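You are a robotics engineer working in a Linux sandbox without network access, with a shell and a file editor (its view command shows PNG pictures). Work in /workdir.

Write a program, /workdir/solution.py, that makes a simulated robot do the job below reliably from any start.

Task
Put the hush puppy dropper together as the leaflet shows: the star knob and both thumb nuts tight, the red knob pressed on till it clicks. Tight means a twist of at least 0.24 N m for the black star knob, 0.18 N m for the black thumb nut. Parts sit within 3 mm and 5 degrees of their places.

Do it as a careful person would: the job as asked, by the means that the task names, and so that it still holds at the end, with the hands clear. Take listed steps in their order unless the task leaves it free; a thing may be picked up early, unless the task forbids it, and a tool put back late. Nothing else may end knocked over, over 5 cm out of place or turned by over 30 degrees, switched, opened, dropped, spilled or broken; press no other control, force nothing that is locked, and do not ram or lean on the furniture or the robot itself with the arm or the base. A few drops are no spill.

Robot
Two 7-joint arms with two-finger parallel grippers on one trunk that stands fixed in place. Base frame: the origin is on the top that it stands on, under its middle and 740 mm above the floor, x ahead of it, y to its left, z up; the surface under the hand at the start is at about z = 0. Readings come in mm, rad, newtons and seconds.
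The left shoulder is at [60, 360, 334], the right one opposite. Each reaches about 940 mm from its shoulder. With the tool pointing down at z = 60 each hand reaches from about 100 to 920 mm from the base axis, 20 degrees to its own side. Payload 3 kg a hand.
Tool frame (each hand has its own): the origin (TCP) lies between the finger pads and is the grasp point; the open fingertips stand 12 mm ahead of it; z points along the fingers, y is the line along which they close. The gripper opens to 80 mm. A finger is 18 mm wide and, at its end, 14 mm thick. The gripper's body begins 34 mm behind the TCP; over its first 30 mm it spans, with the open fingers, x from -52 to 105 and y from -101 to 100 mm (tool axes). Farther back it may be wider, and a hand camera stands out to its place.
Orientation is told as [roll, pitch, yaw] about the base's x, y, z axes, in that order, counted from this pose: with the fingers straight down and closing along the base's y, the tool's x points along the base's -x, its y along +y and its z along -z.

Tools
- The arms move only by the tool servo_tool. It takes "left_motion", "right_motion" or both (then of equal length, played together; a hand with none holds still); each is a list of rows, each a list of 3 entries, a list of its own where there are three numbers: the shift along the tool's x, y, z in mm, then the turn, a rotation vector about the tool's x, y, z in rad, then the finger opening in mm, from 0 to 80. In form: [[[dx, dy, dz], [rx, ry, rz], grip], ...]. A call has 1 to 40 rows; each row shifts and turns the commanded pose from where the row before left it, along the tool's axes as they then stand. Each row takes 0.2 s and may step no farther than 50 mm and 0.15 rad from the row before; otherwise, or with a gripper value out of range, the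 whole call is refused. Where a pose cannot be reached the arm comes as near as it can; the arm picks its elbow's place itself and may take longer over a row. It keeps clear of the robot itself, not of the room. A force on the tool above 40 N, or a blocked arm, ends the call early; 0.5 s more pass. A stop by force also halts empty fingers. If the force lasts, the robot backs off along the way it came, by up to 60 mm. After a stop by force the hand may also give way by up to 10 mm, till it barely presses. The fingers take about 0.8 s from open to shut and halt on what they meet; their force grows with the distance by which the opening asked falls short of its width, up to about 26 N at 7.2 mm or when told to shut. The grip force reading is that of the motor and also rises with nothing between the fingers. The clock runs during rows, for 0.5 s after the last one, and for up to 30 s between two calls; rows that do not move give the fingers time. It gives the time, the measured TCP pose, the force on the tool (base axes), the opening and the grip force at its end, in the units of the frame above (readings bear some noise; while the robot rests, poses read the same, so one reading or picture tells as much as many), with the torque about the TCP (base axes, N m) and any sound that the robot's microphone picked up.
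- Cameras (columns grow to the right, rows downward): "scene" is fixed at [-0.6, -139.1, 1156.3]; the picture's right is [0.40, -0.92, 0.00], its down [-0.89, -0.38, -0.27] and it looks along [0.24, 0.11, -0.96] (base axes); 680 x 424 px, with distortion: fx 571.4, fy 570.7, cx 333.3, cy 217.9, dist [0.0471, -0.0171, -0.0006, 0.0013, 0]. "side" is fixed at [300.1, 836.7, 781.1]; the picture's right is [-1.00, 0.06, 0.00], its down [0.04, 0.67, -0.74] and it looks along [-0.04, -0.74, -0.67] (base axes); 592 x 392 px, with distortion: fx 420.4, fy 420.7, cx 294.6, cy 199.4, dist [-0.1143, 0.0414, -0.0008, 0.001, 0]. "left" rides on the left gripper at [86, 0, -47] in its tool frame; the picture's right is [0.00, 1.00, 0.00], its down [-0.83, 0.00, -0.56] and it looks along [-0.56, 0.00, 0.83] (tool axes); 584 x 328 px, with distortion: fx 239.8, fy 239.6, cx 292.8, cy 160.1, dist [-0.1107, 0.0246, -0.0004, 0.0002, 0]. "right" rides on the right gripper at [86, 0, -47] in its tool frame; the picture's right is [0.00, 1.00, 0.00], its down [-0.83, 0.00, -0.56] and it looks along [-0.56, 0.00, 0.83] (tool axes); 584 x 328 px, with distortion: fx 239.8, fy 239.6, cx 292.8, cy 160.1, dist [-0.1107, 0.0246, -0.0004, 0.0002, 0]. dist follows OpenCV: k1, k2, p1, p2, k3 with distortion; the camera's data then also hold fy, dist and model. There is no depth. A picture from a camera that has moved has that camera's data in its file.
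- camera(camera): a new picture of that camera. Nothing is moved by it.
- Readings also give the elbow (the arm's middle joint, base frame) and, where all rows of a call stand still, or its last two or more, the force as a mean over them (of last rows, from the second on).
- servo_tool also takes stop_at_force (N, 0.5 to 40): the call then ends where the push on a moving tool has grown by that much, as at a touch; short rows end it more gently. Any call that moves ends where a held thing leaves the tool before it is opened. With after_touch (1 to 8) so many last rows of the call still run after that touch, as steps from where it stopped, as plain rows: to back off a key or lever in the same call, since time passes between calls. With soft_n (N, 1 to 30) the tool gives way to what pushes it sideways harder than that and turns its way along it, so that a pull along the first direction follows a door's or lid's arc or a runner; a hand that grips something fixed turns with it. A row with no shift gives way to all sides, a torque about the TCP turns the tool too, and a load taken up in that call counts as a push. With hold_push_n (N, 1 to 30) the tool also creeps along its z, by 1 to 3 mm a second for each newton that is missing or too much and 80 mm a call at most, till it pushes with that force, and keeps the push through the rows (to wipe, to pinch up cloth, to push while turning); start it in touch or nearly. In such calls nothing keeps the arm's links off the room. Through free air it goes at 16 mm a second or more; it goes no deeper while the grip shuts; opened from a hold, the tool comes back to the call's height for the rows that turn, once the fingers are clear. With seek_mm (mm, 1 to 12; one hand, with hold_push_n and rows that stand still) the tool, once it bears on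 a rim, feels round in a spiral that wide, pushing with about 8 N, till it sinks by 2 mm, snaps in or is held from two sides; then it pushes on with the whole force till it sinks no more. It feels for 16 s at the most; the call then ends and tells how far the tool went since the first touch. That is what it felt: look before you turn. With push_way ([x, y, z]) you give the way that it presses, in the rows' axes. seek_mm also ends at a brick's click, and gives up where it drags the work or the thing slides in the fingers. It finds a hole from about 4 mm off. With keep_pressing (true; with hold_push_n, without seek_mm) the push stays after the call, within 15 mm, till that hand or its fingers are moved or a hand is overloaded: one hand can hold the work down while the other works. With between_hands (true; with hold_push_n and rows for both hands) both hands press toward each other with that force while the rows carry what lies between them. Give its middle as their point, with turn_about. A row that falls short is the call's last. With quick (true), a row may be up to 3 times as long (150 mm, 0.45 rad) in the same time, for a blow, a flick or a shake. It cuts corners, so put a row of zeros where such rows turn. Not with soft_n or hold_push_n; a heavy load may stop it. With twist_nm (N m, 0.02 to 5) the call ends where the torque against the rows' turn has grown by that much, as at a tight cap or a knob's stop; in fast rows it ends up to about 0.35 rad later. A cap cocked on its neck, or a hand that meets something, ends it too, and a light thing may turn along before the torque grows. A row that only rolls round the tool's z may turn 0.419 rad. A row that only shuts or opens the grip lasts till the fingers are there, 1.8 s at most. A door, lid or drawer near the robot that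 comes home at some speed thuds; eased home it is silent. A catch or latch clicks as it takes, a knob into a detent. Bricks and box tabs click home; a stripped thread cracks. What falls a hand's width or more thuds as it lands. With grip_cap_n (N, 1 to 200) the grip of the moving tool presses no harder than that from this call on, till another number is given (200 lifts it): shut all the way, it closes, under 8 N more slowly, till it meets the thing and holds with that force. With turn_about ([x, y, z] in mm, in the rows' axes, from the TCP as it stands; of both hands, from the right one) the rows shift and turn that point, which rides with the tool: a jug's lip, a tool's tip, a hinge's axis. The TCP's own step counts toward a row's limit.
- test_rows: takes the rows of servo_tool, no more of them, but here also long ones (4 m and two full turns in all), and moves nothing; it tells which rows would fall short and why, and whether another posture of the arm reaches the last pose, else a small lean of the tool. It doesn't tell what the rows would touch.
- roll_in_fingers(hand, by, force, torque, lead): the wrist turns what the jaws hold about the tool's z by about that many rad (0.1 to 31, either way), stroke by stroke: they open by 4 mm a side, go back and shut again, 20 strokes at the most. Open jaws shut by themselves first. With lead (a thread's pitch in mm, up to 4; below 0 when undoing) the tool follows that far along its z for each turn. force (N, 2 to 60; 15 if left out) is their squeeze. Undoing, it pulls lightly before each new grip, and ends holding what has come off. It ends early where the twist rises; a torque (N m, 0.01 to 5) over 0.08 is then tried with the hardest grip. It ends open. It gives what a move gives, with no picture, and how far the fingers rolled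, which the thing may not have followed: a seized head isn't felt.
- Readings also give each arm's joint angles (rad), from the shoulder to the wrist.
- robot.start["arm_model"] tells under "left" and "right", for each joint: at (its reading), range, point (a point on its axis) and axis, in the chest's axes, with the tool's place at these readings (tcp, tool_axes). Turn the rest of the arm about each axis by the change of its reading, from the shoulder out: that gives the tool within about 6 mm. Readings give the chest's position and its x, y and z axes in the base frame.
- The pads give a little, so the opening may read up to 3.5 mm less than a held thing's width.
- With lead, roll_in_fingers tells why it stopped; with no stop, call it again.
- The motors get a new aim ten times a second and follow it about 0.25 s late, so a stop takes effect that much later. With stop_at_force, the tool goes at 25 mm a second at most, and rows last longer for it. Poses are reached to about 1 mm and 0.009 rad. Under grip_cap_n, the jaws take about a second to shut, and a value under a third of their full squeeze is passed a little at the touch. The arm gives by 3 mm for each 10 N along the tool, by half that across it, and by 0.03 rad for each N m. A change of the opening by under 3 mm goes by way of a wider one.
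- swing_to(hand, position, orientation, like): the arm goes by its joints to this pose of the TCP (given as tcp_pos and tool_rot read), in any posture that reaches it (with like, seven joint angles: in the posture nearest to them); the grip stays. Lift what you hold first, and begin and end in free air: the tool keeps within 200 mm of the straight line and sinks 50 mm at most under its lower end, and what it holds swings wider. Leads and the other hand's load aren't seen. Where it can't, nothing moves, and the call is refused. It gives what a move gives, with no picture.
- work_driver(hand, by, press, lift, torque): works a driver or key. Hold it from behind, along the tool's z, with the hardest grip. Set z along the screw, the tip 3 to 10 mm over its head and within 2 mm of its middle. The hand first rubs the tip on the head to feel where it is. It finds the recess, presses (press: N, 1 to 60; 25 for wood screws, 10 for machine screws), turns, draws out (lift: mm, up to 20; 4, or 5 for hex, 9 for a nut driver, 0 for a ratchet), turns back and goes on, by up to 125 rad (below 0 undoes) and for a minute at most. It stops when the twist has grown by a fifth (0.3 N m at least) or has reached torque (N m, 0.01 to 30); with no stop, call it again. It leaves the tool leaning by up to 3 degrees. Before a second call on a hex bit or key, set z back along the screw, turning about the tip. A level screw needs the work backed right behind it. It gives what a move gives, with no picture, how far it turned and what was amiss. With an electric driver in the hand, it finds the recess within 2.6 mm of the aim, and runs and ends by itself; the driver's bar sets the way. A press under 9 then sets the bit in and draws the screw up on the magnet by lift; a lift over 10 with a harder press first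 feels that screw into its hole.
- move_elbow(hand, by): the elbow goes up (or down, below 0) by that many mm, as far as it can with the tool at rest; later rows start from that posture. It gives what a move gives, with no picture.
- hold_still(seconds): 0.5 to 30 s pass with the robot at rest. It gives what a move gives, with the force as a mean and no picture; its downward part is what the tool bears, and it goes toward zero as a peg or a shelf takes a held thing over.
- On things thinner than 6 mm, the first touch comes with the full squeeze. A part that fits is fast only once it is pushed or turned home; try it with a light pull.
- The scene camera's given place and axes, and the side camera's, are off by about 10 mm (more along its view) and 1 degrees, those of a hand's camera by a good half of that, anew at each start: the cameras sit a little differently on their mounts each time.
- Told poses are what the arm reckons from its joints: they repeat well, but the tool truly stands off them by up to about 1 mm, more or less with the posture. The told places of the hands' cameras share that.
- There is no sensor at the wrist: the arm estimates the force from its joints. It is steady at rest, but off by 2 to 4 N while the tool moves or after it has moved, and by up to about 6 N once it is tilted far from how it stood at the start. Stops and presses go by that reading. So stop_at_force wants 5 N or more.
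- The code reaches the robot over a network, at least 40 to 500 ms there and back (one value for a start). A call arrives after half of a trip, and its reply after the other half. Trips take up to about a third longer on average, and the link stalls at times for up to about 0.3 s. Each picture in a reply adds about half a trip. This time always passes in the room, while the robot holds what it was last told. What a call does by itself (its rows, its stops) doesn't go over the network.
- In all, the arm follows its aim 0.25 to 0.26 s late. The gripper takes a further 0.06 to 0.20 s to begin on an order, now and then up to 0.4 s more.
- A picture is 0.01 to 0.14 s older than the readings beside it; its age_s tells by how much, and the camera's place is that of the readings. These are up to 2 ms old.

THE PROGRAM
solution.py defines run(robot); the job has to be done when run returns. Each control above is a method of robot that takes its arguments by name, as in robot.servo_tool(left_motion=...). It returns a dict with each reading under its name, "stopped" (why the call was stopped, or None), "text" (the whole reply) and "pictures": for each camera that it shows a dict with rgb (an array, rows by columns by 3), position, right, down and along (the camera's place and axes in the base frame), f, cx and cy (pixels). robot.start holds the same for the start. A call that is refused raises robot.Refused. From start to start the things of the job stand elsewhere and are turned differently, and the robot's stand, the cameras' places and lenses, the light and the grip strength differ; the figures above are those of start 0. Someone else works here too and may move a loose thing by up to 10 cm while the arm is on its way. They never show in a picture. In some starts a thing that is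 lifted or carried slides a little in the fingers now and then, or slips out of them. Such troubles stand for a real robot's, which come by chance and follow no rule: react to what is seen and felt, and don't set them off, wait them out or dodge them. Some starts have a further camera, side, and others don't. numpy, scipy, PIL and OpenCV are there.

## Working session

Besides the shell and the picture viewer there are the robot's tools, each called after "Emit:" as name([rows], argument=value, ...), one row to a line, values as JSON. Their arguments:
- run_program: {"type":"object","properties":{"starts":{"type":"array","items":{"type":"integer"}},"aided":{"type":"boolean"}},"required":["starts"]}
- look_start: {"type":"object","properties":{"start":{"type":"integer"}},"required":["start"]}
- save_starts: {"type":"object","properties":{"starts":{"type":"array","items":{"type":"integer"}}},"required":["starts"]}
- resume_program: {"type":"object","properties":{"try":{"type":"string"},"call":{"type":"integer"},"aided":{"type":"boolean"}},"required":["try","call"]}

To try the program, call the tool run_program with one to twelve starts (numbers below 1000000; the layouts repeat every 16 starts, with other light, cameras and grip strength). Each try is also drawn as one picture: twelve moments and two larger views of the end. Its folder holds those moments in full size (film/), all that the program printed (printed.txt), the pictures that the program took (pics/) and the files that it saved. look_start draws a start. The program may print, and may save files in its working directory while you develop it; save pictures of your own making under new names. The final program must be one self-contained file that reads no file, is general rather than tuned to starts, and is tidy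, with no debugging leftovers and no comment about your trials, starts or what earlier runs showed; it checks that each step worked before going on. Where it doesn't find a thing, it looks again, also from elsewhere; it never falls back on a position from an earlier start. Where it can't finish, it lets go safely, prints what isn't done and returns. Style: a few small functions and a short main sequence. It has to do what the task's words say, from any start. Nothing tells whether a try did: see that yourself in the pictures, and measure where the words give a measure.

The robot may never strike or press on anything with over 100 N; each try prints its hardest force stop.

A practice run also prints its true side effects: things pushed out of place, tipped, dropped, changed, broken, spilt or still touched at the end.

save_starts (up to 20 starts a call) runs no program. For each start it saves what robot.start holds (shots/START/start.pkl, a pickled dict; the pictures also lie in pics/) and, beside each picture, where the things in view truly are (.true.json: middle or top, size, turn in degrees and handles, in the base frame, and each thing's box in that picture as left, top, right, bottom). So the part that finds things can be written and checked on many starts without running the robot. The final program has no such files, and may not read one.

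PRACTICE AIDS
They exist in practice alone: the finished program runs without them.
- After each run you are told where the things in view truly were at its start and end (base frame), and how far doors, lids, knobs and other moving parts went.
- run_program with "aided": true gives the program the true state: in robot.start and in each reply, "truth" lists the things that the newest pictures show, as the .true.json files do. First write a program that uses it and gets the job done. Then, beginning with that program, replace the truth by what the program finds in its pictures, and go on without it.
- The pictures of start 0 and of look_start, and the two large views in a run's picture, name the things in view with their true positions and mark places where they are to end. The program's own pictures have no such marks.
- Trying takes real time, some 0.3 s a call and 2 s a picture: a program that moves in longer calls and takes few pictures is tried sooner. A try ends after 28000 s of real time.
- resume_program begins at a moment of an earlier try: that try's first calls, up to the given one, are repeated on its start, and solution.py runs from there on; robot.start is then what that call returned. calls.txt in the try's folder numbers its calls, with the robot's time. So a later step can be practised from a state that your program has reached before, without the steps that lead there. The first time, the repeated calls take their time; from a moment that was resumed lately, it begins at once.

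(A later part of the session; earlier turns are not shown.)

Emit:
run_program(starts=[0,1,3,4,5,7,8,9,11,12,13,15])

```text
start 0: the program ran to its end; ended at 65 s after 48 calls; force stops 0; side effects: none; picture: runs/007_start0/film.png
truly, at the start (base frame, mm): dropper stand middle [303.0, 36.0, 59.0], turned -86.0 degrees; white drip cup middle [392.0, -374.0, 13.0], turned 107.0 degrees; hopper arm middle [162.0, 221.0, 30.0], turned 103.0 degrees; white nozzle middle [158.0, 84.0, 28.0], turned -17.0 degrees; red sealing ring middle [310.0, -180.0, 19.0], turned -90.0 degrees; batter hopper middle [314.0, 395.0, 60.0], turned -160.0 degrees; valve plunger middle [395.0, -100.0, 72.0], turned -90.0 degrees; valve spring middle [293.0, -77.0, 24.0], turned 102.0 degrees; teal bridge middle [260.0, -185.0, 21.0], turned -90.0 degrees; black star knob middle [309.0, -259.0, 22.0], turned -107.0 degrees; black thumb nut middle [88.0, 94.0, 7.0], turned -156.0 degrees; black thumb nut middle [369.0, -197.0, 15.0], turned 98.0 degrees; red lift knob middle [84.0, -188.0, 19.0], turned -142.0 degrees; dropper leaflet middle [567.0, -206.0, 133.0], turned -89.0 degrees; blue napkin middle [430.0, -543.0, 25.0], its own corners [[424.0, -581.0, 5.0], [496.0, -598.0, 11.0], [482.0, -582.0, 34.0], [400.0, -482.0, 5.0]], 23% lying open; white linen tray middle [350.0, -562.0, 13.0], turned 0.0 degrees
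truly, at the end (base frame, mm): dropper stand middle [303.0, 36.0, 59.0], turned -86.0 degrees; white drip cup middle [392.0, -374.0, 13.0], turned 107.0 degrees; hopper arm middle [162.0, 221.0, 30.0], turned 103.0 degrees; white nozzle middle [158.0, 84.0, 28.0], turned -17.0 degrees; red sealing ring middle [310.0, -180.0, 19.0], turned -90.0 degrees; batter hopper middle [314.0, 395.0, 60.0], turned -160.0 degrees; valve plunger middle [395.0, -100.0, 72.0], turned -90.0 degrees; valve spring middle [293.0, -77.0, 24.0], turned 102.0 degrees; teal bridge middle [260.0, -185.0, 21.0], turned -90.0 degrees; black star knob middle [309.0, -259.0, 22.0], turned -107.0 degrees; black thumb nut middle [88.0, 94.0, 7.0], turned -156.0 degrees; black thumb nut middle [369.0, -197.0, 15.0], turned 98.0 degrees; red lift knob middle [84.0, -188.0, 19.0], turned -142.0 degrees; green t-shirt middle [451.0, 635.0, 42.0], its own corners (two of the hem, then the upper outer ends) [[478.0, 591.0, 5.0], [441.0, 630.0, 5.0], [478.0, 746.0, 5.0], [486.0, 664.0, 5.0]], the middle of its top edge [463.0, 657.0, 75.0], 16% lying open; blue napkin middle [430.0, -543.0, 25.0], its own corners [[424.0, -581.0, 5.0], [496.0, -598.0, 11.0], [482.0, -582.0, 34.0], [400.0, -482.0, 5.0]], 23% lying open; yellow t-shirt middle [261.0, 658.0, 41.0], its own corners (two of the hem, then the upper outer ends) [[181.0, 670.0, 6.0], [265.0, 685.0, 5.0], [282.0, 557.0, 5.0], [207.0, 734.0, 6.0]], the middle of its top edge [344.0, 589.0, 6.0], 16% lying open

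start 1: the program ran to its end; ended at 59 s after 48 calls; force stops 3, the hardest at 40 N; side effects: none; picture: runs/007_start1/film.png
truly, at the start (base frame, mm): dropper stand middle [380.0, 215.0, 59.0], turned -90.0 degrees; white drip cup middle [435.0, -115.0, 21.0], turned -90.0 degrees; hopper arm middle [254.0, 387.0, 30.0], turned -98.0 degrees; white nozzle middle [247.0, 86.0, 36.0], turned 138.0 degrees; red sealing ring middle [360.0, -30.0, 19.0], turned -90.0 degrees; batter hopper middle [284.0, 622.0, 45.0], turned -5.0 degrees; valve plunger middle [445.0, 50.0, 72.0], turned -90.0 degrees; valve spring middle [414.0, -236.0, 16.0], turned -62.0 degrees; teal bridge middle [310.0, -35.0, 21.0], turned -90.0 degrees; black star knob middle [210.0, 171.0, 14.0], turned 152.0 degrees; black thumb nut middle [226.0, -220.0, 7.0], turned -117.0 degrees; black thumb nut middle [364.0, -167.0, 11.0], turned -16.0 degrees; red lift knob middle [173.0, -137.0, 19.0], turned -164.0 degrees; dropper leaflet middle [609.0, -62.0, 133.0], turned -91.0 degrees; yellow parts board middle [357.0, 452.0, 4.0], turned -82.0 degrees; yellow peg board middle [350.0, -35.0, 14.0], turned -90.0 degrees
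truly, at the end (base frame, mm): dropper stand middle [380.0, 215.0, 59.0], turned -90.0 degrees; white drip cup middle [435.0, -115.0, 21.0], turned -90.0 degrees; hopper arm middle [254.0, 387.0, 30.0], turned -98.0 degrees; white nozzle middle [247.0, 86.0, 36.0], turned 138.0 degrees; red sealing ring middle [360.0, -30.0, 19.0], turned -90.0 degrees; batter hopper middle [284.0, 622.0, 45.0], turned -5.0 degrees; valve plunger middle [445.0, 50.0, 72.0], turned -90.0 degrees; valve spring middle [414.0, -236.0, 16.0], turned -62.0 degrees; teal bridge middle [310.0, -35.0, 21.0], turned -90.0 degrees; black star knob middle [210.0, 171.0, 14.0], turned 152.0 degrees; black thumb nut middle [226.0, -220.0, 7.0], turned -117.0 degrees; black thumb nut middle [364.0, -167.0, 11.0], turned -16.0 degrees; red lift knob middle [173.0, -137.0, 19.0], turned -164.0 degrees; blue napkin middle [480.0, -393.0, 25.0], its own corners [[474.0, -431.0, 5.0], [546.0, -448.0, 11.0], [532.0, -432.0, 34.0], [450.0, -332.0, 5.0]], 23% lying open; red napkin middle [296.0, -390.0, 26.0], its own corners [[309.0, -397.0, 14.0], [371.0, -443.0, 14.0], [275.0, -378.0, 43.0], [189.0, -328.0, 1.0]], 30% lying open; white linen tray middle [400.0, -412.0, 13.0], turned 0.0 degrees

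start 3: the program ran to its end; ended at 59 s after 48 calls; force stops 3, the hardest at 43 N; side effects: none; picture: runs/007_start3/film.png
truly, at the start (base frame, mm): dropper stand middle [380.0, 200.0, 59.0], turned -90.0 degrees; white drip cup middle [375.0, 83.0, 21.0], turned -26.0 degrees; hopper arm middle [309.0, 375.0, 30.0], turned -90.0 degrees; white nozzle middle [245.0, 279.0, 28.0], turned 164.0 degrees; red sealing ring middle [360.0, -30.0, 19.0], turned -90.0 degrees; batter hopper middle [299.0, 557.0, 60.0], turned -74.0 degrees; valve plunger middle [445.0, 50.0, 72.0], turned -90.0 degrees; valve spring middle [152.0, 103.0, 16.0], turned -72.0 degrees; teal bridge middle [310.0, -35.0, 21.0], turned -90.0 degrees; black star knob middle [293.0, -239.0, 14.0], turned 77.0 degrees; black thumb nut middle [397.0, -224.0, 7.0], turned 72.0 degrees; black thumb nut middle [103.0, 4.0, 7.0], turned 36.0 degrees; red lift knob middle [162.0, 15.0, 19.0], turned -66.0 degrees; dropper leaflet middle [601.0, -35.0, 133.0], turned -91.0 degrees; yellow parts board middle [350.0, 435.0, 4.0], turned -90.0 degrees; blue napkin middle [480.0, -393.0, 25.0], its own corners [[474.0, -431.0, 5.0], [546.0, -448.0, 11.0], [532.0, -432.0, 34.0], [450.0, -332.0, 5.0]], 23% lying open
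truly, at the end (base frame, mm): dropper stand middle [380.0, 200.0, 59.0], turned -90.0 degrees; white drip cup middle [375.0, 83.0, 21.0], turned -26.0 degrees; hopper arm middle [309.0, 375.0, 30.0], turned -90.0 degrees; white nozzle middle [245.0, 279.0, 28.0], turned 164.0 degrees; red sealing ring middle [360.0, -30.0, 19.0], turned -90.0 degrees; batter hopper middle [299.0, 557.0, 60.0], turned -74.0 degrees; valve plunger middle [445.0, 50.0, 72.0], turned -90.0 degrees; valve spring middle [152.0, 103.0, 16.0], turned -72.0 degrees; teal bridge middle [310.0, -35.0, 21.0], turned -90.0 degrees; black star knob middle [293.0, -239.0, 14.0], turned 77.0 degrees; black thumb nut middle [397.0, -224.0, 7.0], turned 72.0 degrees; black thumb nut middle [103.0, 4.0, 7.0], turned 36.0 degrees; red lift knob middle [162.0, 15.0, 19.0], turned -66.0 degrees; blue napkin middle [480.0, -393.0, 25.0], its own corners [[474.0, -431.0, 5.0], [546.0, -448.0, 11.0], [532.0, -432.0, 34.0], [450.0, -332.0, 5.0]], 23% lying open; red napkin middle [296.0, -390.0, 26.0], its own corners [[309.0, -397.0, 14.0], [371.0, -443.0, 14.0], [275.0, -378.0, 43.0], [189.0, -328.0, 1.0]], 30% lying open; white linen tray middle [400.0, -412.0, 13.0], turned 0.0 degrees

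start 4: the program ran to its end; ended at 59 s after 48 calls; force stops 2, the hardest at 40 N; side effects: none; picture: runs/007_start4/film.png
truly, at the start (base frame, mm): dropper stand middle [380.0, 200.0, 59.0], turned -90.0 degrees; white drip cup middle [392.0, -104.0, 21.0], turned 13.0 degrees; hopper arm middle [417.0, 371.0, 30.0], turned -114.0 degrees; white nozzle middle [211.0, 165.0, 28.0], turned 144.0 degrees; red sealing ring middle [360.0, -30.0, 19.0], turned -90.0 degrees; batter hopper middle [375.0, 556.0, 60.0], turned 143.0 degrees; valve plunger middle [445.0, 50.0, 72.0], turned -90.0 degrees; valve spring middle [461.0, -188.0, 9.0], turned 3.0 degrees; teal bridge middle [310.0, -35.0, 21.0], turned -90.0 degrees; black star knob middle [329.0, -210.0, 14.0], turned -47.0 degrees; black thumb nut middle [143.0, 232.0, 7.0], turned -73.0 degrees; black thumb nut middle [318.0, 100.0, 10.0], turned -124.0 degrees; red lift knob middle [140.0, 79.0, 19.0], turned -49.0 degrees; dropper leaflet middle [600.0, -65.0, 133.0], turned -90.0 degrees; yellow parts board middle [401.0, 437.0, 4.0], turned -87.0 degrees; yellow peg board middle [350.0, -35.0, 14.0], turned -90.0 degrees
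truly, at the end (base frame, mm): dropper stand middle [380.0, 200.0, 59.0], turned -90.0 degrees; white drip cup middle [392.0, -104.0, 21.0], turned 13.0 degrees; hopper arm middle [417.0, 371.0, 30.0], turned -114.0 degrees; white nozzle middle [211.0, 165.0, 28.0], turned 144.0 degrees; red sealing ring middle [360.0, -30.0, 19.0], turned -90.0 degrees; batter hopper middle [375.0, 556.0, 60.0], turned 143.0 degrees; valve plunger middle [445.0, 50.0, 72.0], turned -90.0 degrees; valve spring middle [461.0, -188.0, 9.0], turned 3.0 degrees; teal bridge middle [310.0, -35.0, 21.0], turned -90.0 degrees; black star knob middle [329.0, -210.0, 14.0], turned -47.0 degrees; black thumb nut middle [143.0, 232.0, 7.0], turned -73.0 degrees; black thumb nut middle [318.0, 100.0, 10.0], turned -124.0 degrees; red lift knob middle [140.0, 79.0, 19.0], turned -49.0 degrees; blue napkin middle [480.0, -393.0, 25.0], its own corners [[474.0, -431.0, 5.0], [546.0, -448.0, 11.0], [532.0, -432.0, 34.0], [450.0, -332.0, 5.0]], 23% lying open; red napkin middle [296.0, -390.0, 26.0], its own corners [[309.0, -397.0, 14.0], [371.0, -443.0, 14.0], [275.0, -378.0, 43.0], [189.0, -328.0, 1.0]], 30% lying open; white linen tray middle [400.0, -412.0, 13.0], turned 0.0 degrees

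start 5: the program ran to its end; ended at 63 s after 48 calls; force stops 0; side effects: none; picture: runs/007_start5/film.png
truly, at the start (base frame, mm): dropper stand middle [322.0, 78.0, 59.0], turned 88.0 degrees; white drip cup middle [224.0, -307.0, 13.0], turned -92.0 degrees; hopper arm middle [342.0, 274.0, 30.0], turned -89.0 degrees; white nozzle middle [186.0, -175.0, 28.0], turned 173.0 degrees; red sealing ring middle [360.0, -130.0, 19.0], turned -90.0 degrees; batter hopper middle [319.0, 428.0, 60.0], turned 142.0 degrees; valve plunger middle [445.0, -50.0, 72.0], turned -90.0 degrees; valve spring middle [467.0, 138.0, 16.0], turned -47.0 degrees; teal bridge middle [310.0, -135.0, 21.0], turned -90.0 degrees; black star knob middle [369.0, 185.0, 14.0], turned -108.0 degrees; black thumb nut middle [397.0, -345.0, 7.0], turned -18.0 degrees; black thumb nut middle [181.0, -24.0, 7.0], turned 150.0 degrees; red lift knob middle [178.0, -83.0, 19.0], turned 42.0 degrees; dropper leaflet middle [620.0, -154.0, 133.0], turned -90.0 degrees; blue napkin middle [480.0, -493.0, 25.0], its own corners [[474.0, -531.0, 5.0], [546.0, -548.0, 11.0], [532.0, -532.0, 34.0], [450.0, -432.0, 5.0]], 23% lying open; yellow peg board middle [350.0, -135.0, 14.0], turned -90.0 degrees
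truly, at the end (base frame, mm): dropper stand middle [322.0, 78.0, 59.0], turned 88.0 degrees; white drip cup middle [224.0, -307.0, 13.0], turned -92.0 degrees; hopper arm middle [342.0, 274.0, 30.0], turned -89.0 degrees; white nozzle middle [186.0, -175.0, 28.0], turned 173.0 degrees; red sealing ring middle [360.0, -130.0, 19.0], turned -90.0 degrees; batter hopper middle [319.0, 428.0, 60.0], turned 142.0 degrees; valve plunger middle [445.0, -50.0, 72.0], turned -90.0 degrees; valve spring middle [467.0, 138.0, 16.0], turned -47.0 degrees; teal bridge middle [310.0, -135.0, 21.0], turned -90.0 degrees; black star knob middle [369.0, 185.0, 14.0], turned -108.0 degrees; black thumb nut middle [397.0, -345.0, 7.0], turned -18.0 degrees; black thumb nut middle [181.0, -24.0, 7.0], turned 150.0 degrees; red lift knob middle [178.0, -83.0, 19.0], turned 42.0 degrees; blue napkin middle [480.0, -493.0, 25.0], its own corners [[474.0, -531.0, 5.0], [546.0, -548.0, 11.0], [532.0, -532.0, 34.0], [450.0, -432.0, 5.0]], 23% lying open; red napkin middle [296.0, -490.0, 26.0], its own corners [[309.0, -497.0, 14.0], [371.0, -543.0, 14.0], [275.0, -478.0, 43.0], [189.0, -428.0, 1.0]], 30% lying open; white linen tray middle [400.0, -512.0, 13.0], turned 0.0 degrees

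start 7: the program ran to its end; ended at 67 s after 48 calls; force stops 2, the hardest at 42 N; side effects: none; picture: runs/007_start7/film.png
truly, at the start (base frame, mm): dropper stand middle [314.0, 201.0, 59.0], turned 68.0 degrees; white drip cup middle [196.0, 2.0, 17.0], turned -2.0 degrees; hopper arm middle [309.0, 375.0, 30.0], turned -90.0 degrees; white nozzle middle [451.0, -58.0, 36.0], turned 31.0 degrees; red sealing ring middle [360.0, -30.0, 19.0], turned -90.0 degrees; batter hopper middle [408.0, 538.0, 60.0], turned -93.0 degrees; valve plunger middle [445.0, 50.0, 72.0], turned -90.0 degrees; valve spring middle [361.0, -81.0, 24.0], turned -164.0 degrees; teal bridge middle [310.0, -35.0, 21.0], turned -90.0 degrees; black star knob middle [163.0, 124.0, 14.0], turned -154.0 degrees; black thumb nut middle [379.0, -198.0, 7.0], turned -120.0 degrees; black thumb nut middle [276.0, -214.0, 7.0], turned -29.0 degrees; red lift knob middle [180.0, -211.0, 19.0], turned 152.0 degrees; dropper leaflet middle [613.0, -13.0, 133.0], turned -93.0 degrees; yellow peg board middle [350.0, -35.0, 14.0], turned -90.0 degrees; yellow parts board middle [350.0, 435.0, 4.0], turned -90.0 degrees
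truly, at the end (base frame, mm): dropper stand middle [314.0, 201.0, 59.0], turned 68.0 degrees; white drip cup middle [196.0, 2.0, 17.0], turned -2.0 degrees; hopper arm middle [309.0, 375.0, 30.0], turned -90.0 degrees; white nozzle middle [451.0, -58.0, 36.0], turned 31.0 degrees; red sealing ring middle [360.0, -30.0, 19.0], turned -90.0 degrees; batter hopper middle [408.0, 538.0, 60.0], turned -93.0 degrees; valve plunger middle [445.0, 50.0, 72.0], turned -90.0 degrees; valve spring middle [361.0, -81.0, 24.0], turned -164.0 degrees; teal bridge middle [310.0, -35.0, 21.0], turned -90.0 degrees; black star knob middle [163.0, 124.0, 14.0], turned -154.0 degrees; black thumb nut middle [379.0, -198.0, 7.0], turned -120.0 degrees; black thumb nut middle [276.0, -214.0, 7.0], turned -29.0 degrees; red lift knob middle [180.0, -211.0, 19.0], turned 152.0 degrees; blue napkin middle [480.0, -393.0, 25.0], its own corners [[474.0, -431.0, 5.0], [546.0, -448.0, 11.0], [532.0, -432.0, 34.0], [450.0, -332.0, 5.0]], 23% lying open; red napkin middle [296.0, -390.0, 26.0], its own corners [[309.0, -397.0, 14.0], [371.0, -443.0, 14.0], [275.0, -378.0, 43.0], [189.0, -328.0, 1.0]], 30% lying open; white linen tray middle [400.0, -412.0, 13.0], turned 0.0 degrees

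start 8: the program ran to its end; ended at 62 s after 48 calls; force stops 0; side effects: none; picture: runs/007_start8/film.png
truly, at the start (base frame, mm): dropper stand middle [180.0, 103.0, 59.0], turned 91.0 degrees; white drip cup middle [331.0, -314.0, 13.0], turned 112.0 degrees; hopper arm middle [312.0, 275.0, 30.0], turned 78.0 degrees; white nozzle middle [405.0, 107.0, 28.0], turned -22.0 degrees; red sealing ring middle [360.0, -130.0, 19.0], turned -90.0 degrees; batter hopper middle [371.0, 456.0, 60.0], turned -163.0 degrees; valve plunger middle [445.0, -50.0, 72.0], turned -90.0 degrees; valve spring middle [455.0, 40.0, 16.0], turned 115.0 degrees; teal bridge middle [310.0, -135.0, 21.0], turned -90.0 degrees; black star knob middle [249.0, -92.0, 22.0], turned 20.0 degrees; black thumb nut middle [147.0, -100.0, 7.0], turned 115.0 degrees; black thumb nut middle [189.0, -196.0, 7.0], turned 176.0 degrees; red lift knob middle [122.0, -210.0, 19.0], turned -40.0 degrees; dropper leaflet middle [601.0, -144.0, 133.0], turned -92.0 degrees; yellow peg board middle [350.0, -135.0, 14.0], turned -90.0 degrees; yellow parts board middle [387.0, 355.0, 4.0], turned -92.0 degrees
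truly, at the end (base frame, mm): dropper stand middle [180.0, 103.0, 59.0], turned 91.0 degrees; white drip cup middle [331.0, -314.0, 13.0], turned 112.0 degrees; hopper arm middle [312.0, 275.0, 30.0], turned 78.0 degrees; white nozzle middle [405.0, 107.0, 28.0], turned -22.0 degrees; red sealing ring middle [360.0, -130.0, 19.0], turned -90.0 degrees; batter hopper middle [371.0, 456.0, 60.0], turned -163.0 degrees; valve plunger middle [445.0, -50.0, 72.0], turned -90.0 degrees; valve spring middle [455.0, 40.0, 16.0], turned 115.0 degrees; teal bridge middle [310.0, -135.0, 21.0], turned -90.0 degrees; black star knob middle [249.0, -92.0, 22.0], turned 20.0 degrees; black thumb nut middle [147.0, -100.0, 7.0], turned 115.0 degrees; black thumb nut middle [189.0, -196.0, 7.0], turned 176.0 degrees; red lift knob middle [122.0, -210.0, 19.0], turned -40.0 degrees; blue napkin middle [480.0, -493.0, 25.0], its own corners [[474.0, -531.0, 5.0], [546.0, -548.0, 11.0], [532.0, -532.0, 34.0], [450.0, -432.0, 5.0]], 23% lying open; red napkin middle [296.0, -490.0, 26.0], its own corners [[309.0, -497.0, 14.0], [371.0, -543.0, 14.0], [275.0, -478.0, 43.0], [189.0, -428.0, 1.0]], 30% lying open; white linen tray middle [400.0, -512.0, 13.0], turned 0.0 degrees

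start 9: the program ran to its end; ended at 63 s after 48 calls; force stops 3, the hardest at 40 N; side effects: none; picture: runs/007_start9/film.png
truly, at the start (base frame, mm): dropper stand middle [386.0, 209.0, 59.0], turned -91.0 degrees; white drip cup middle [422.0, -103.0, 21.0], turned -178.0 degrees; hopper arm middle [408.0, 368.0, 30.0], turned 77.0 degrees; white nozzle middle [463.0, -208.0, 28.0], turned 65.0 degrees; red sealing ring middle [360.0, -30.0, 19.0], turned -90.0 degrees; batter hopper middle [283.0, 618.0, 46.0], turned 179.0 degrees; valve plunger middle [445.0, 50.0, 72.0], turned -90.0 degrees; valve spring middle [190.0, -207.0, 16.0], turned 86.0 degrees; teal bridge middle [310.0, -35.0, 21.0], turned -90.0 degrees; black star knob middle [243.0, 245.0, 14.0], turned -128.0 degrees; black thumb nut middle [187.0, 303.0, 7.0], turned -90.0 degrees; black thumb nut middle [200.0, 132.0, 7.0], turned -154.0 degrees; red lift knob middle [248.0, -231.0, 19.0], turned 109.0 degrees; dropper leaflet middle [616.0, -44.0, 133.0], turned -90.0 degrees; yellow peg board middle [350.0, -35.0, 14.0], turned -90.0 degrees; blue napkin middle [480.0, -392.0, 25.0], its own corners [[474.0, -430.0, 5.0], [546.0, -447.0, 11.0], [532.0, -431.0, 34.0], [450.0, -332.0, 5.0]], 23% lying open
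truly, at the end (base frame, mm): dropper stand middle [386.0, 209.0, 59.0], turned -91.0 degrees; white drip cup middle [422.0, -103.0, 21.0], turned -178.0 degrees; hopper arm middle [408.0, 368.0, 30.0], turned 77.0 degrees; white nozzle middle [463.0, -208.0, 28.0], turned 65.0 degrees; red sealing ring middle [360.0, -30.0, 19.0], turned -90.0 degrees; batter hopper middle [283.0, 618.0, 46.0], turned 179.0 degrees; valve plunger middle [445.0, 50.0, 72.0], turned -90.0 degrees; valve spring middle [190.0, -207.0, 16.0], turned 86.0 degrees; teal bridge middle [310.0, -35.0, 21.0], turned -90.0 degrees; black star knob middle [243.0, 245.0, 14.0], turned -128.0 degrees; black thumb nut middle [187.0, 303.0, 7.0], turned -90.0 degrees; black thumb nut middle [200.0, 132.0, 7.0], turned -154.0 degrees; red lift knob middle [248.0, -231.0, 19.0], turned 109.0 degrees; blue napkin middle [480.0, -392.0, 25.0], its own corners [[474.0, -430.0, 5.0], [546.0, -447.0, 11.0], [532.0, -431.0, 34.0], [450.0, -332.0, 5.0]], 23% lying open; red napkin middle [296.0, -389.0, 26.0], its own corners [[309.0, -397.0, 14.0], [371.0, -443.0, 14.0], [275.0, -377.0, 43.0], [189.0, -328.0, 1.0]], 30% lying open; white linen tray middle [400.0, -412.0, 13.0], turned 0.0 degrees

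start 11: the program ran to its end; ended at 62 s after 48 calls; force stops 0; side effects: none; picture: runs/007_start11/film.png
truly, at the start (base frame, mm): dropper stand middle [374.0, 145.0, 59.0], turned -91.0 degrees; white drip cup middle [226.0, 32.0, 21.0], turned 167.0 degrees; hopper arm middle [259.0, 311.0, 30.0], turned -94.0 degrees; white nozzle middle [128.0, -179.0, 28.0], turned 107.0 degrees; red sealing ring middle [360.0, -80.0, 19.0], turned -90.0 degrees; batter hopper middle [453.0, 319.0, 60.0], turned 87.0 degrees; valve plunger middle [445.0, 0.0, 72.0], turned -90.0 degrees; valve spring middle [95.0, 27.0, 16.0], turned 0.0 degrees; teal bridge middle [310.0, -85.0, 21.0], turned -90.0 degrees; black star knob middle [421.0, -72.0, 22.0], turned 10.0 degrees; black thumb nut middle [346.0, -278.0, 7.0], turned -175.0 degrees; black thumb nut middle [137.0, -261.0, 7.0], turned 137.0 degrees; red lift knob middle [277.0, -205.0, 27.0], turned 96.0 degrees; dropper leaflet middle [608.0, -72.0, 133.0], turned -92.0 degrees; blue napkin middle [480.0, -443.0, 25.0], its own corners [[474.0, -481.0, 5.0], [546.0, -498.0, 11.0], [532.0, -482.0, 34.0], [450.0, -382.0, 5.0]], 23% lying open; yellow peg board middle [350.0, -85.0, 14.0], turned -90.0 degrees
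truly, at the end (base frame, mm): dropper stand middle [374.0, 145.0, 59.0], turned -91.0 degrees; white drip cup middle [226.0, 32.0, 21.0], turned 167.0 degrees; hopper arm middle [259.0, 311.0, 30.0], turned -94.0 degrees; white nozzle middle [128.0, -179.0, 28.0], turned 107.0 degrees; red sealing ring middle [360.0, -80.0, 19.0], turned -90.0 degrees; batter hopper middle [453.0, 319.0, 60.0], turned 87.0 degrees; valve plunger middle [445.0, 0.0, 72.0], turned -90.0 degrees; valve spring middle [95.0, 27.0, 16.0], turned 0.0 degrees; teal bridge middle [310.0, -85.0, 21.0], turned -90.0 degrees; black star knob middle [421.0, -72.0, 22.0], turned 10.0 degrees; black thumb nut middle [346.0, -278.0, 7.0], turned -175.0 degrees; black thumb nut middle [137.0, -261.0, 7.0], turned 137.0 degrees; red lift knob middle [277.0, -205.0, 27.0], turned 96.0 degrees; blue napkin middle [480.0, -443.0, 25.0], its own corners [[474.0, -481.0, 5.0], [546.0, -498.0, 11.0], [532.0, -482.0, 34.0], [450.0, -382.0, 5.0]], 23% lying open; red napkin middle [296.0, -440.0, 26.0], its own corners [[309.0, -447.0, 14.0], [371.0, -493.0, 14.0], [275.0, -428.0, 43.0], [189.0, -378.0, 1.0]], 30% lying open; white linen tray middle [400.0, -462.0, 13.0], turned 0.0 degrees

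start 12: the program ran to its end; ended at 60 s after 48 calls; force stops 0; side effects: none; picture: runs/007_start12/film.png
truly, at the start (base frame, mm): dropper stand middle [250.0, -7.0, 59.0], turned -103.0 degrees; white drip cup middle [374.0, -318.0, 21.0], turned -89.0 degrees; hopper arm middle [184.0, 187.0, 29.0], turned -26.0 degrees; white nozzle middle [546.0, 1.0, 28.0], turned -95.0 degrees; red sealing ring middle [360.0, -230.0, 19.0], turned -90.0 degrees; batter hopper middle [408.0, 335.0, 60.0], turned 164.0 degrees; valve plunger middle [445.0, -150.0, 72.0], turned -90.0 degrees; valve spring middle [449.0, 16.0, 16.0], turned 109.0 degrees; teal bridge middle [310.0, -235.0, 21.0], turned -90.0 degrees; black star knob middle [184.0, -135.0, 14.0], turned -12.0 degrees; black thumb nut middle [352.0, -441.0, 7.0], turned 132.0 degrees; black thumb nut middle [444.0, -457.0, 7.0], turned 18.0 degrees; red lift knob middle [262.0, -398.0, 19.0], turned -110.0 degrees; dropper leaflet middle [600.0, -265.0, 133.0], turned -90.0 degrees; blue napkin middle [480.0, -592.0, 25.0], its own corners [[474.0, -630.0, 5.0], [546.0, -647.0, 11.0], [532.0, -631.0, 34.0], [450.0, -532.0, 5.0]], 23% lying open; red napkin middle [296.0, -589.0, 26.0], its own corners [[309.0, -597.0, 14.0], [372.0, -643.0, 14.0], [275.0, -577.0, 43.0], [189.0, -528.0, 1.0]], 30% lying open
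truly, at the end (base frame, mm): dropper stand middle [250.0, -7.0, 59.0], turned -103.0 degrees; white drip cup middle [374.0, -318.0, 21.0], turned -89.0 degrees; hopper arm middle [184.0, 187.0, 29.0], turned -26.0 degrees; white nozzle middle [546.0, 1.0, 28.0], turned -95.0 degrees; red sealing ring middle [360.0, -230.0, 19.0], turned -90.0 degrees; batter hopper middle [408.0, 335.0, 60.0], turned 164.0 degrees; valve plunger middle [445.0, -150.0, 72.0], turned -90.0 degrees; valve spring middle [449.0, 16.0, 16.0], turned 109.0 degrees; teal bridge middle [310.0, -235.0, 21.0], turned -90.0 degrees; black star knob middle [184.0, -135.0, 14.0], turned -12.0 degrees; black thumb nut middle [352.0, -441.0, 7.0], turned 132.0 degrees; black thumb nut middle [444.0, -457.0, 7.0], turned 18.0 degrees; red lift knob middle [262.0, -398.0, 19.0], turned -110.0 degrees; yellow t-shirt middle [311.0, 608.0, 41.0], its own corners (two of the hem, then the upper outer ends) [[230.0, 620.0, 6.0], [315.0, 635.0, 5.0], [332.0, 508.0, 5.0], [257.0, 684.0, 6.0]], the middle of its top edge [394.0, 540.0, 6.0], 16% lying open; green t-shirt middle [501.0, 585.0, 42.0], its own corners (two of the hem, then the upper outer ends) [[528.0, 541.0, 5.0], [491.0, 580.0, 5.0], [528.0, 696.0, 5.0], [535.0, 615.0, 5.0]], the middle of its top edge [513.0, 608.0, 75.0], 16% lying open; blue laundry basket middle [400.0, 600.0, 35.0], turned -90.0 degrees

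start 13: the program ran to its end; ended at 64 s after 48 calls; force stops 0; side effects: none; picture: runs/007_start13/film.png
truly, at the start (base frame, mm): dropper stand middle [368.0, 169.0, 59.0], turned -93.0 degrees; white drip cup middle [330.0, -283.0, 13.0], turned -173.0 degrees; hopper arm middle [362.0, 319.0, 30.0], turned 81.0 degrees; white nozzle middle [184.0, 207.0, 28.0], turned -149.0 degrees; red sealing ring middle [360.0, -80.0, 19.0], turned -90.0 degrees; batter hopper middle [337.0, 503.0, 60.0], turned -82.0 degrees; valve plunger middle [445.0, 0.0, 72.0], turned -90.0 degrees; valve spring middle [231.0, -173.0, 24.0], turned 177.0 degrees; teal bridge middle [310.0, -85.0, 21.0], turned -90.0 degrees; black star knob middle [279.0, 65.0, 16.0], turned -54.0 degrees; black thumb nut middle [333.0, 38.0, 15.0], turned -15.0 degrees; black thumb nut middle [166.0, -120.0, 7.0], turned 109.0 degrees; red lift knob middle [432.0, 61.0, 19.0], turned -62.0 degrees; dropper leaflet middle [614.0, -77.0, 133.0], turned -91.0 degrees; yellow parts board middle [354.0, 393.0, 4.0], turned -95.0 degrees; yellow peg board middle [350.0, -85.0, 14.0], turned -90.0 degrees
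truly, at the end (base frame, mm): dropper stand middle [368.0, 169.0, 59.0], turned -93.0 degrees; white drip cup middle [330.0, -283.0, 13.0], turned -173.0 degrees; hopper arm middle [362.0, 319.0, 30.0], turned 81.0 degrees; white nozzle middle [184.0, 207.0, 28.0], turned -149.0 degrees; red sealing ring middle [360.0, -80.0, 19.0], turned -90.0 degrees; batter hopper middle [337.0, 503.0, 60.0], turned -82.0 degrees; valve plunger middle [445.0, 0.0, 72.0], turned -90.0 degrees; valve spring middle [231.0, -173.0, 24.0], turned 177.0 degrees; teal bridge middle [310.0, -85.0, 21.0], turned -90.0 degrees; black star knob middle [279.0, 65.0, 16.0], turned -54.0 degrees; black thumb nut middle [333.0, 38.0, 15.0], turned -15.0 degrees; black thumb nut middle [166.0, -120.0, 7.0], turned 109.0 degrees; red lift knob middle [432.0, 61.0, 19.0], turned -62.0 degrees; blue napkin middle [480.0, -443.0, 25.0], its own corners [[474.0, -481.0, 5.0], [546.0, -498.0, 11.0], [532.0, -482.0, 34.0], [450.0, -382.0, 5.0]], 23% lying open; red napkin middle [296.0, -440.0, 26.0], its own corners [[309.0, -447.0, 14.0], [371.0, -493.0, 14.0], [275.0, -428.0, 43.0], [189.0, -378.0, 1.0]], 30% lying open; white linen tray middle [400.0, -462.0, 13.0], turned 0.0 degrees

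start 15: the program ran to its end; ended at 68 s after 48 calls; force stops 0; side effects: none; picture: runs/007_start15/film.png
truly, at the start (base frame, mm): dropper stand middle [380.0, -13.0, 59.0], turned -83.0 degrees; white drip cup middle [377.0, -426.0, 13.0], turned -28.0 degrees; hopper arm middle [199.0, 159.0, 30.0], turned 68.0 degrees; white nozzle middle [226.0, -460.0, 27.0], turned 135.0 degrees; red sealing ring middle [360.0, -230.0, 19.0], turned -90.0 degrees; batter hopper middle [315.0, 324.0, 60.0], turned -12.0 degrees; valve plunger middle [445.0, -150.0, 72.0], turned -90.0 degrees; valve spring middle [246.0, -285.0, 24.0], turned 89.0 degrees; teal bridge middle [310.0, -235.0, 21.0], turned -90.0 degrees; black star knob middle [168.0, 37.0, 14.0], turned 153.0 degrees; black thumb nut middle [157.0, -230.0, 7.0], turned 34.0 degrees; black thumb nut middle [373.0, -297.0, 15.0], turned 24.0 degrees; red lift knob middle [153.0, -74.0, 19.0], turned -178.0 degrees; dropper leaflet middle [606.0, -262.0, 133.0], turned -93.0 degrees; blue napkin middle [480.0, -593.0, 24.0], its own corners [[474.0, -631.0, 5.0], [546.0, -648.0, 10.0], [532.0, -632.0, 34.0], [450.0, -532.0, 5.0]], 23% lying open; yellow peg board middle [350.0, -235.0, 14.0], turned -90.0 degrees
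truly, at the end (base frame, mm): dropper stand middle [380.0, -13.0, 59.0], turned -83.0 degrees; white drip cup middle [377.0, -426.0, 13.0], turned -28.0 degrees; hopper arm middle [199.0, 159.0, 30.0], turned 68.0 degrees; white nozzle middle [226.0, -460.0, 27.0], turned 135.0 degrees; red sealing ring middle [360.0, -230.0, 19.0], turned -90.0 degrees; batter hopper middle [315.0, 324.0, 60.0], turned -12.0 degrees; valve plunger middle [445.0, -150.0, 72.0], turned -90.0 degrees; valve spring middle [246.0, -285.0, 24.0], turned 89.0 degrees; teal bridge middle [310.0, -235.0, 21.0], turned -90.0 degrees; black star knob middle [168.0, 37.0, 14.0], turned 153.0 degrees; black thumb nut middle [157.0, -230.0, 7.0], turned 34.0 degrees; black thumb nut middle [373.0, -297.0, 15.0], turned 24.0 degrees; red lift knob middle [153.0, -74.0, 19.0], turned -178.0 degrees; yellow t-shirt middle [311.0, 608.0, 41.0], its own corners (two of the hem, then the upper outer ends) [[230.0, 620.0, 6.0], [315.0, 635.0, 5.0], [332.0, 508.0, 5.0], [257.0, 684.0, 6.0]], the middle of its top edge [394.0, 540.0, 6.0], 16% lying open; green t-shirt middle [501.0, 585.0, 42.0], its own corners (two of the hem, then the upper outer ends) [[528.0, 541.0, 5.0], [491.0, 580.0, 5.0], [528.0, 696.0, 5.0], [535.0, 615.0, 5.0]], the middle of its top edge [513.0, 608.0, 75.0], 16% lying open; blue laundry basket middle [400.0, 600.0, 35.0], turned -90.0 degrees
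```

```bash
cd /workdir; grep -hv ' swing ' runs/007*/log.txt | cut -c1-200; ls runs/007_start0/pics | tr '\n' ' '; head -12 runs/007_start0/calls.txt
```

```text
[0 0] 2 /workdir/runs/007_start0 1798033544.641656
[48 65] END wall 75 cpu 0 MB 87
[0 0] 2 /workdir/runs/007_start1 1798033494.3507488
[4 5] STOP swing_to stopped (right hand): the force on the tool passed its limit at 40 N (the readings are from after the stop); the commanded pose is now the measured on
[4 5] STOP swing_to stopped (right hand): the force on the tool passed its limit at 40 N (the readings are from after the stop); the commanded pose is now the measured one
[5 6] STOP swing_to stopped (right hand): the force on the tool passed its limit at 40 N (the readings are from after the stop); the commanded pose is now the measured on
[5 6] STOP swing_to stopped (right hand): the force on the tool passed its limit at 40 N (the readings are from after the stop); the commanded pose is now the measured one
[26 32] STOP swing_to stopped (right hand): the force on the tool passed its limit at 40 N (the readings are from after the stop); the commanded pose is now the measured on
[26 32] STOP swing_to stopped (right hand): the force on the tool passed its limit at 40 N (the readings are from after the stop); the commanded pose is now the measured one
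[48 59] END wall 80 cpu 0 MB 87
[0 0] 2 /workdir/runs/007_start11 1798033492.4441519
[48 62] END wall 76 cpu 0 MB 87
[0 0] 2 /workdir/runs/007_start12 1798033518.3091404
[48 60] END wall 73 cpu 0 MB 87
[0 0] 2 /workdir/runs/007_start13 1798033469.4801667
[48 64] END wall 83 cpu 0 MB 87
[0 0] 2 /workdir/runs/007_start15 1798033524.4381142
[48 68] END wall 80 cpu 0 MB 87
[0 0] 2 /workdir/runs/007_start3 1798033468.0997891
[4 6] STOP swing_to stopped (right hand): the force on the tool passed its limit at 43 N (the readings are from after the stop); the commanded pose is now the measured on
[4 6] STOP swing_to stopped (right hand): the force on the tool passed its limit at 43 N (the readings are from after the stop); the commanded pose is now the measured one
[5 7] STOP swing_to stopped (right hand): the force on the tool passed its limit at 40 N (the readings are from after the stop); the commanded pose is now the measured on
[5 7] STOP swing_to stopped (right hand): the force on the tool passed its limit at 40 N (the readings are from after the stop); the commanded pose is now the measured one
[26 32] STOP swing_to stopped (right hand): the force on the tool passed its limit at 40 N (the readings are from after the stop); the commanded pose is now the measured on
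[26 32] STOP swing_to stopped (right hand): the force on the tool passed its limit at 40 N (the readings are from after the stop); the commanded pose is now the measured one
[48 59] END wall 79 cpu 0 MB 86
[0 0] 2 /workdir/runs/007_start4 1798033520.595539
[4 5] STOP swing_to stopped (right hand): the force on the tool passed its limit at 40 N (the readings are from after the stop); the commanded pose is now the measured on
[4 5] STOP swing_to stopped (right hand): the force on the tool passed its limit at 40 N (the readings are from after the stop); the commanded pose is now the measured one
[26 32] STOP swing_to stopped (right hand): the force on the tool passed its limit at 40 N (the readings are from after the stop); the commanded pose is now the measured on
[26 32] STOP swing_to stopped (right hand): the force on the tool passed its limit at 40 N (the readings are from after the stop); the commanded pose is now the measured one
[48 59] END wall 75 cpu 0 MB 87
[0 0] 2 /workdir/runs/007_start5 1798033493.6210682
[48 62] END wall 77 cpu 0 MB 87
[0 0] 2 /workdir/runs/007_start7 1798033547.6798496
[4 6] STOP swing_to stopped (right hand): the force on the tool passed its limit at 40 N (the readings are from after the stop); the commanded pose is now the measured on
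[4 6] STOP swing_to stopped (right hand): the force on the tool passed its limit at 40 N (the readings are from after the stop); the commanded pose is now the measured one
[26 36] STOP swing_to stopped (right hand): the force on the tool passed its limit at 42 N (the readings are from after the stop); the commanded pose is now the measured on
[26 36] STOP swing_to stopped (right hand): the force on the tool passed its limit at 42 N (the readings are from after the stop); the commanded pose is now the measured one
[48 67] END wall 77 cpu 0 MB 87
[0 0] 2 /workdir/runs/007_start8 1798033468.0973046
[48 62] END wall 81 cpu 0 MB 86
[0 0] 2 /workdir/runs/007_start9 1798033522.0626223
[4 6] STOP swing_to stopped (right hand): the force on the tool passed its limit at 40 N (the readings are from after the stop); the commanded pose is now the measured on
[4 6] STOP swing_to stopped (right hand): the force on the tool passed its limit at 40 N (the readings are from after the stop); the commanded pose is now the measured one
[5 7] STOP swing_to stopped (right hand): the force on the tool passed its limit at 40 N (the readings are from after the stop); the commanded pose is now the measured on
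[5 7] STOP swing_to stopped (right hand): the force on the tool passed its limit at 40 N (the readings are from after the stop); the commanded pose is now the measured one
[26 34] STOP swing_to stopped (right hand): the force on the tool passed its limit at 40 N (the readings are from after the stop); the commanded pose is now the measured on
[26 34] STOP swing_to stopped (right hand): the force on the tool passed its limit at 40 N (the readings are from after the stop); the commanded pose is now the measured one
[48 63] END wall 74 cpu 0 MB 87
000_left.json 000_left.png 000_right.json 000_right.png 000_scene.json 000_scene.png 000_side.json 000_side.png 008_right.json 008_right.png 012_right.json 012_right.png 015_right.json 015_right.png 019_right.json 019_right.png 022_right.json 022_right.png 026_right.json 026_right.png 030_right.json 030_right.png 035_left.json 035_left.png 039_left.json 039_left.png 042_left.json 042_left.png 046_left.json 046_left.png 049_left.json 049_left.png 053_left.json 053_left.png 057_left.json 057_left.png 1 0.8 s servo_tool
2 1.6 s servo_tool
3 4.0 s swing_to
4 6.5 s swing_to
5 8.7 s swing_to
6 9.8 s hold_still
7 10.0 s camera
8 12.8 s swing_to
9 13.9 s hold_still
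10 14.1 s camera
11 16.1 s swing_to
12 17.2 s hold_still
```

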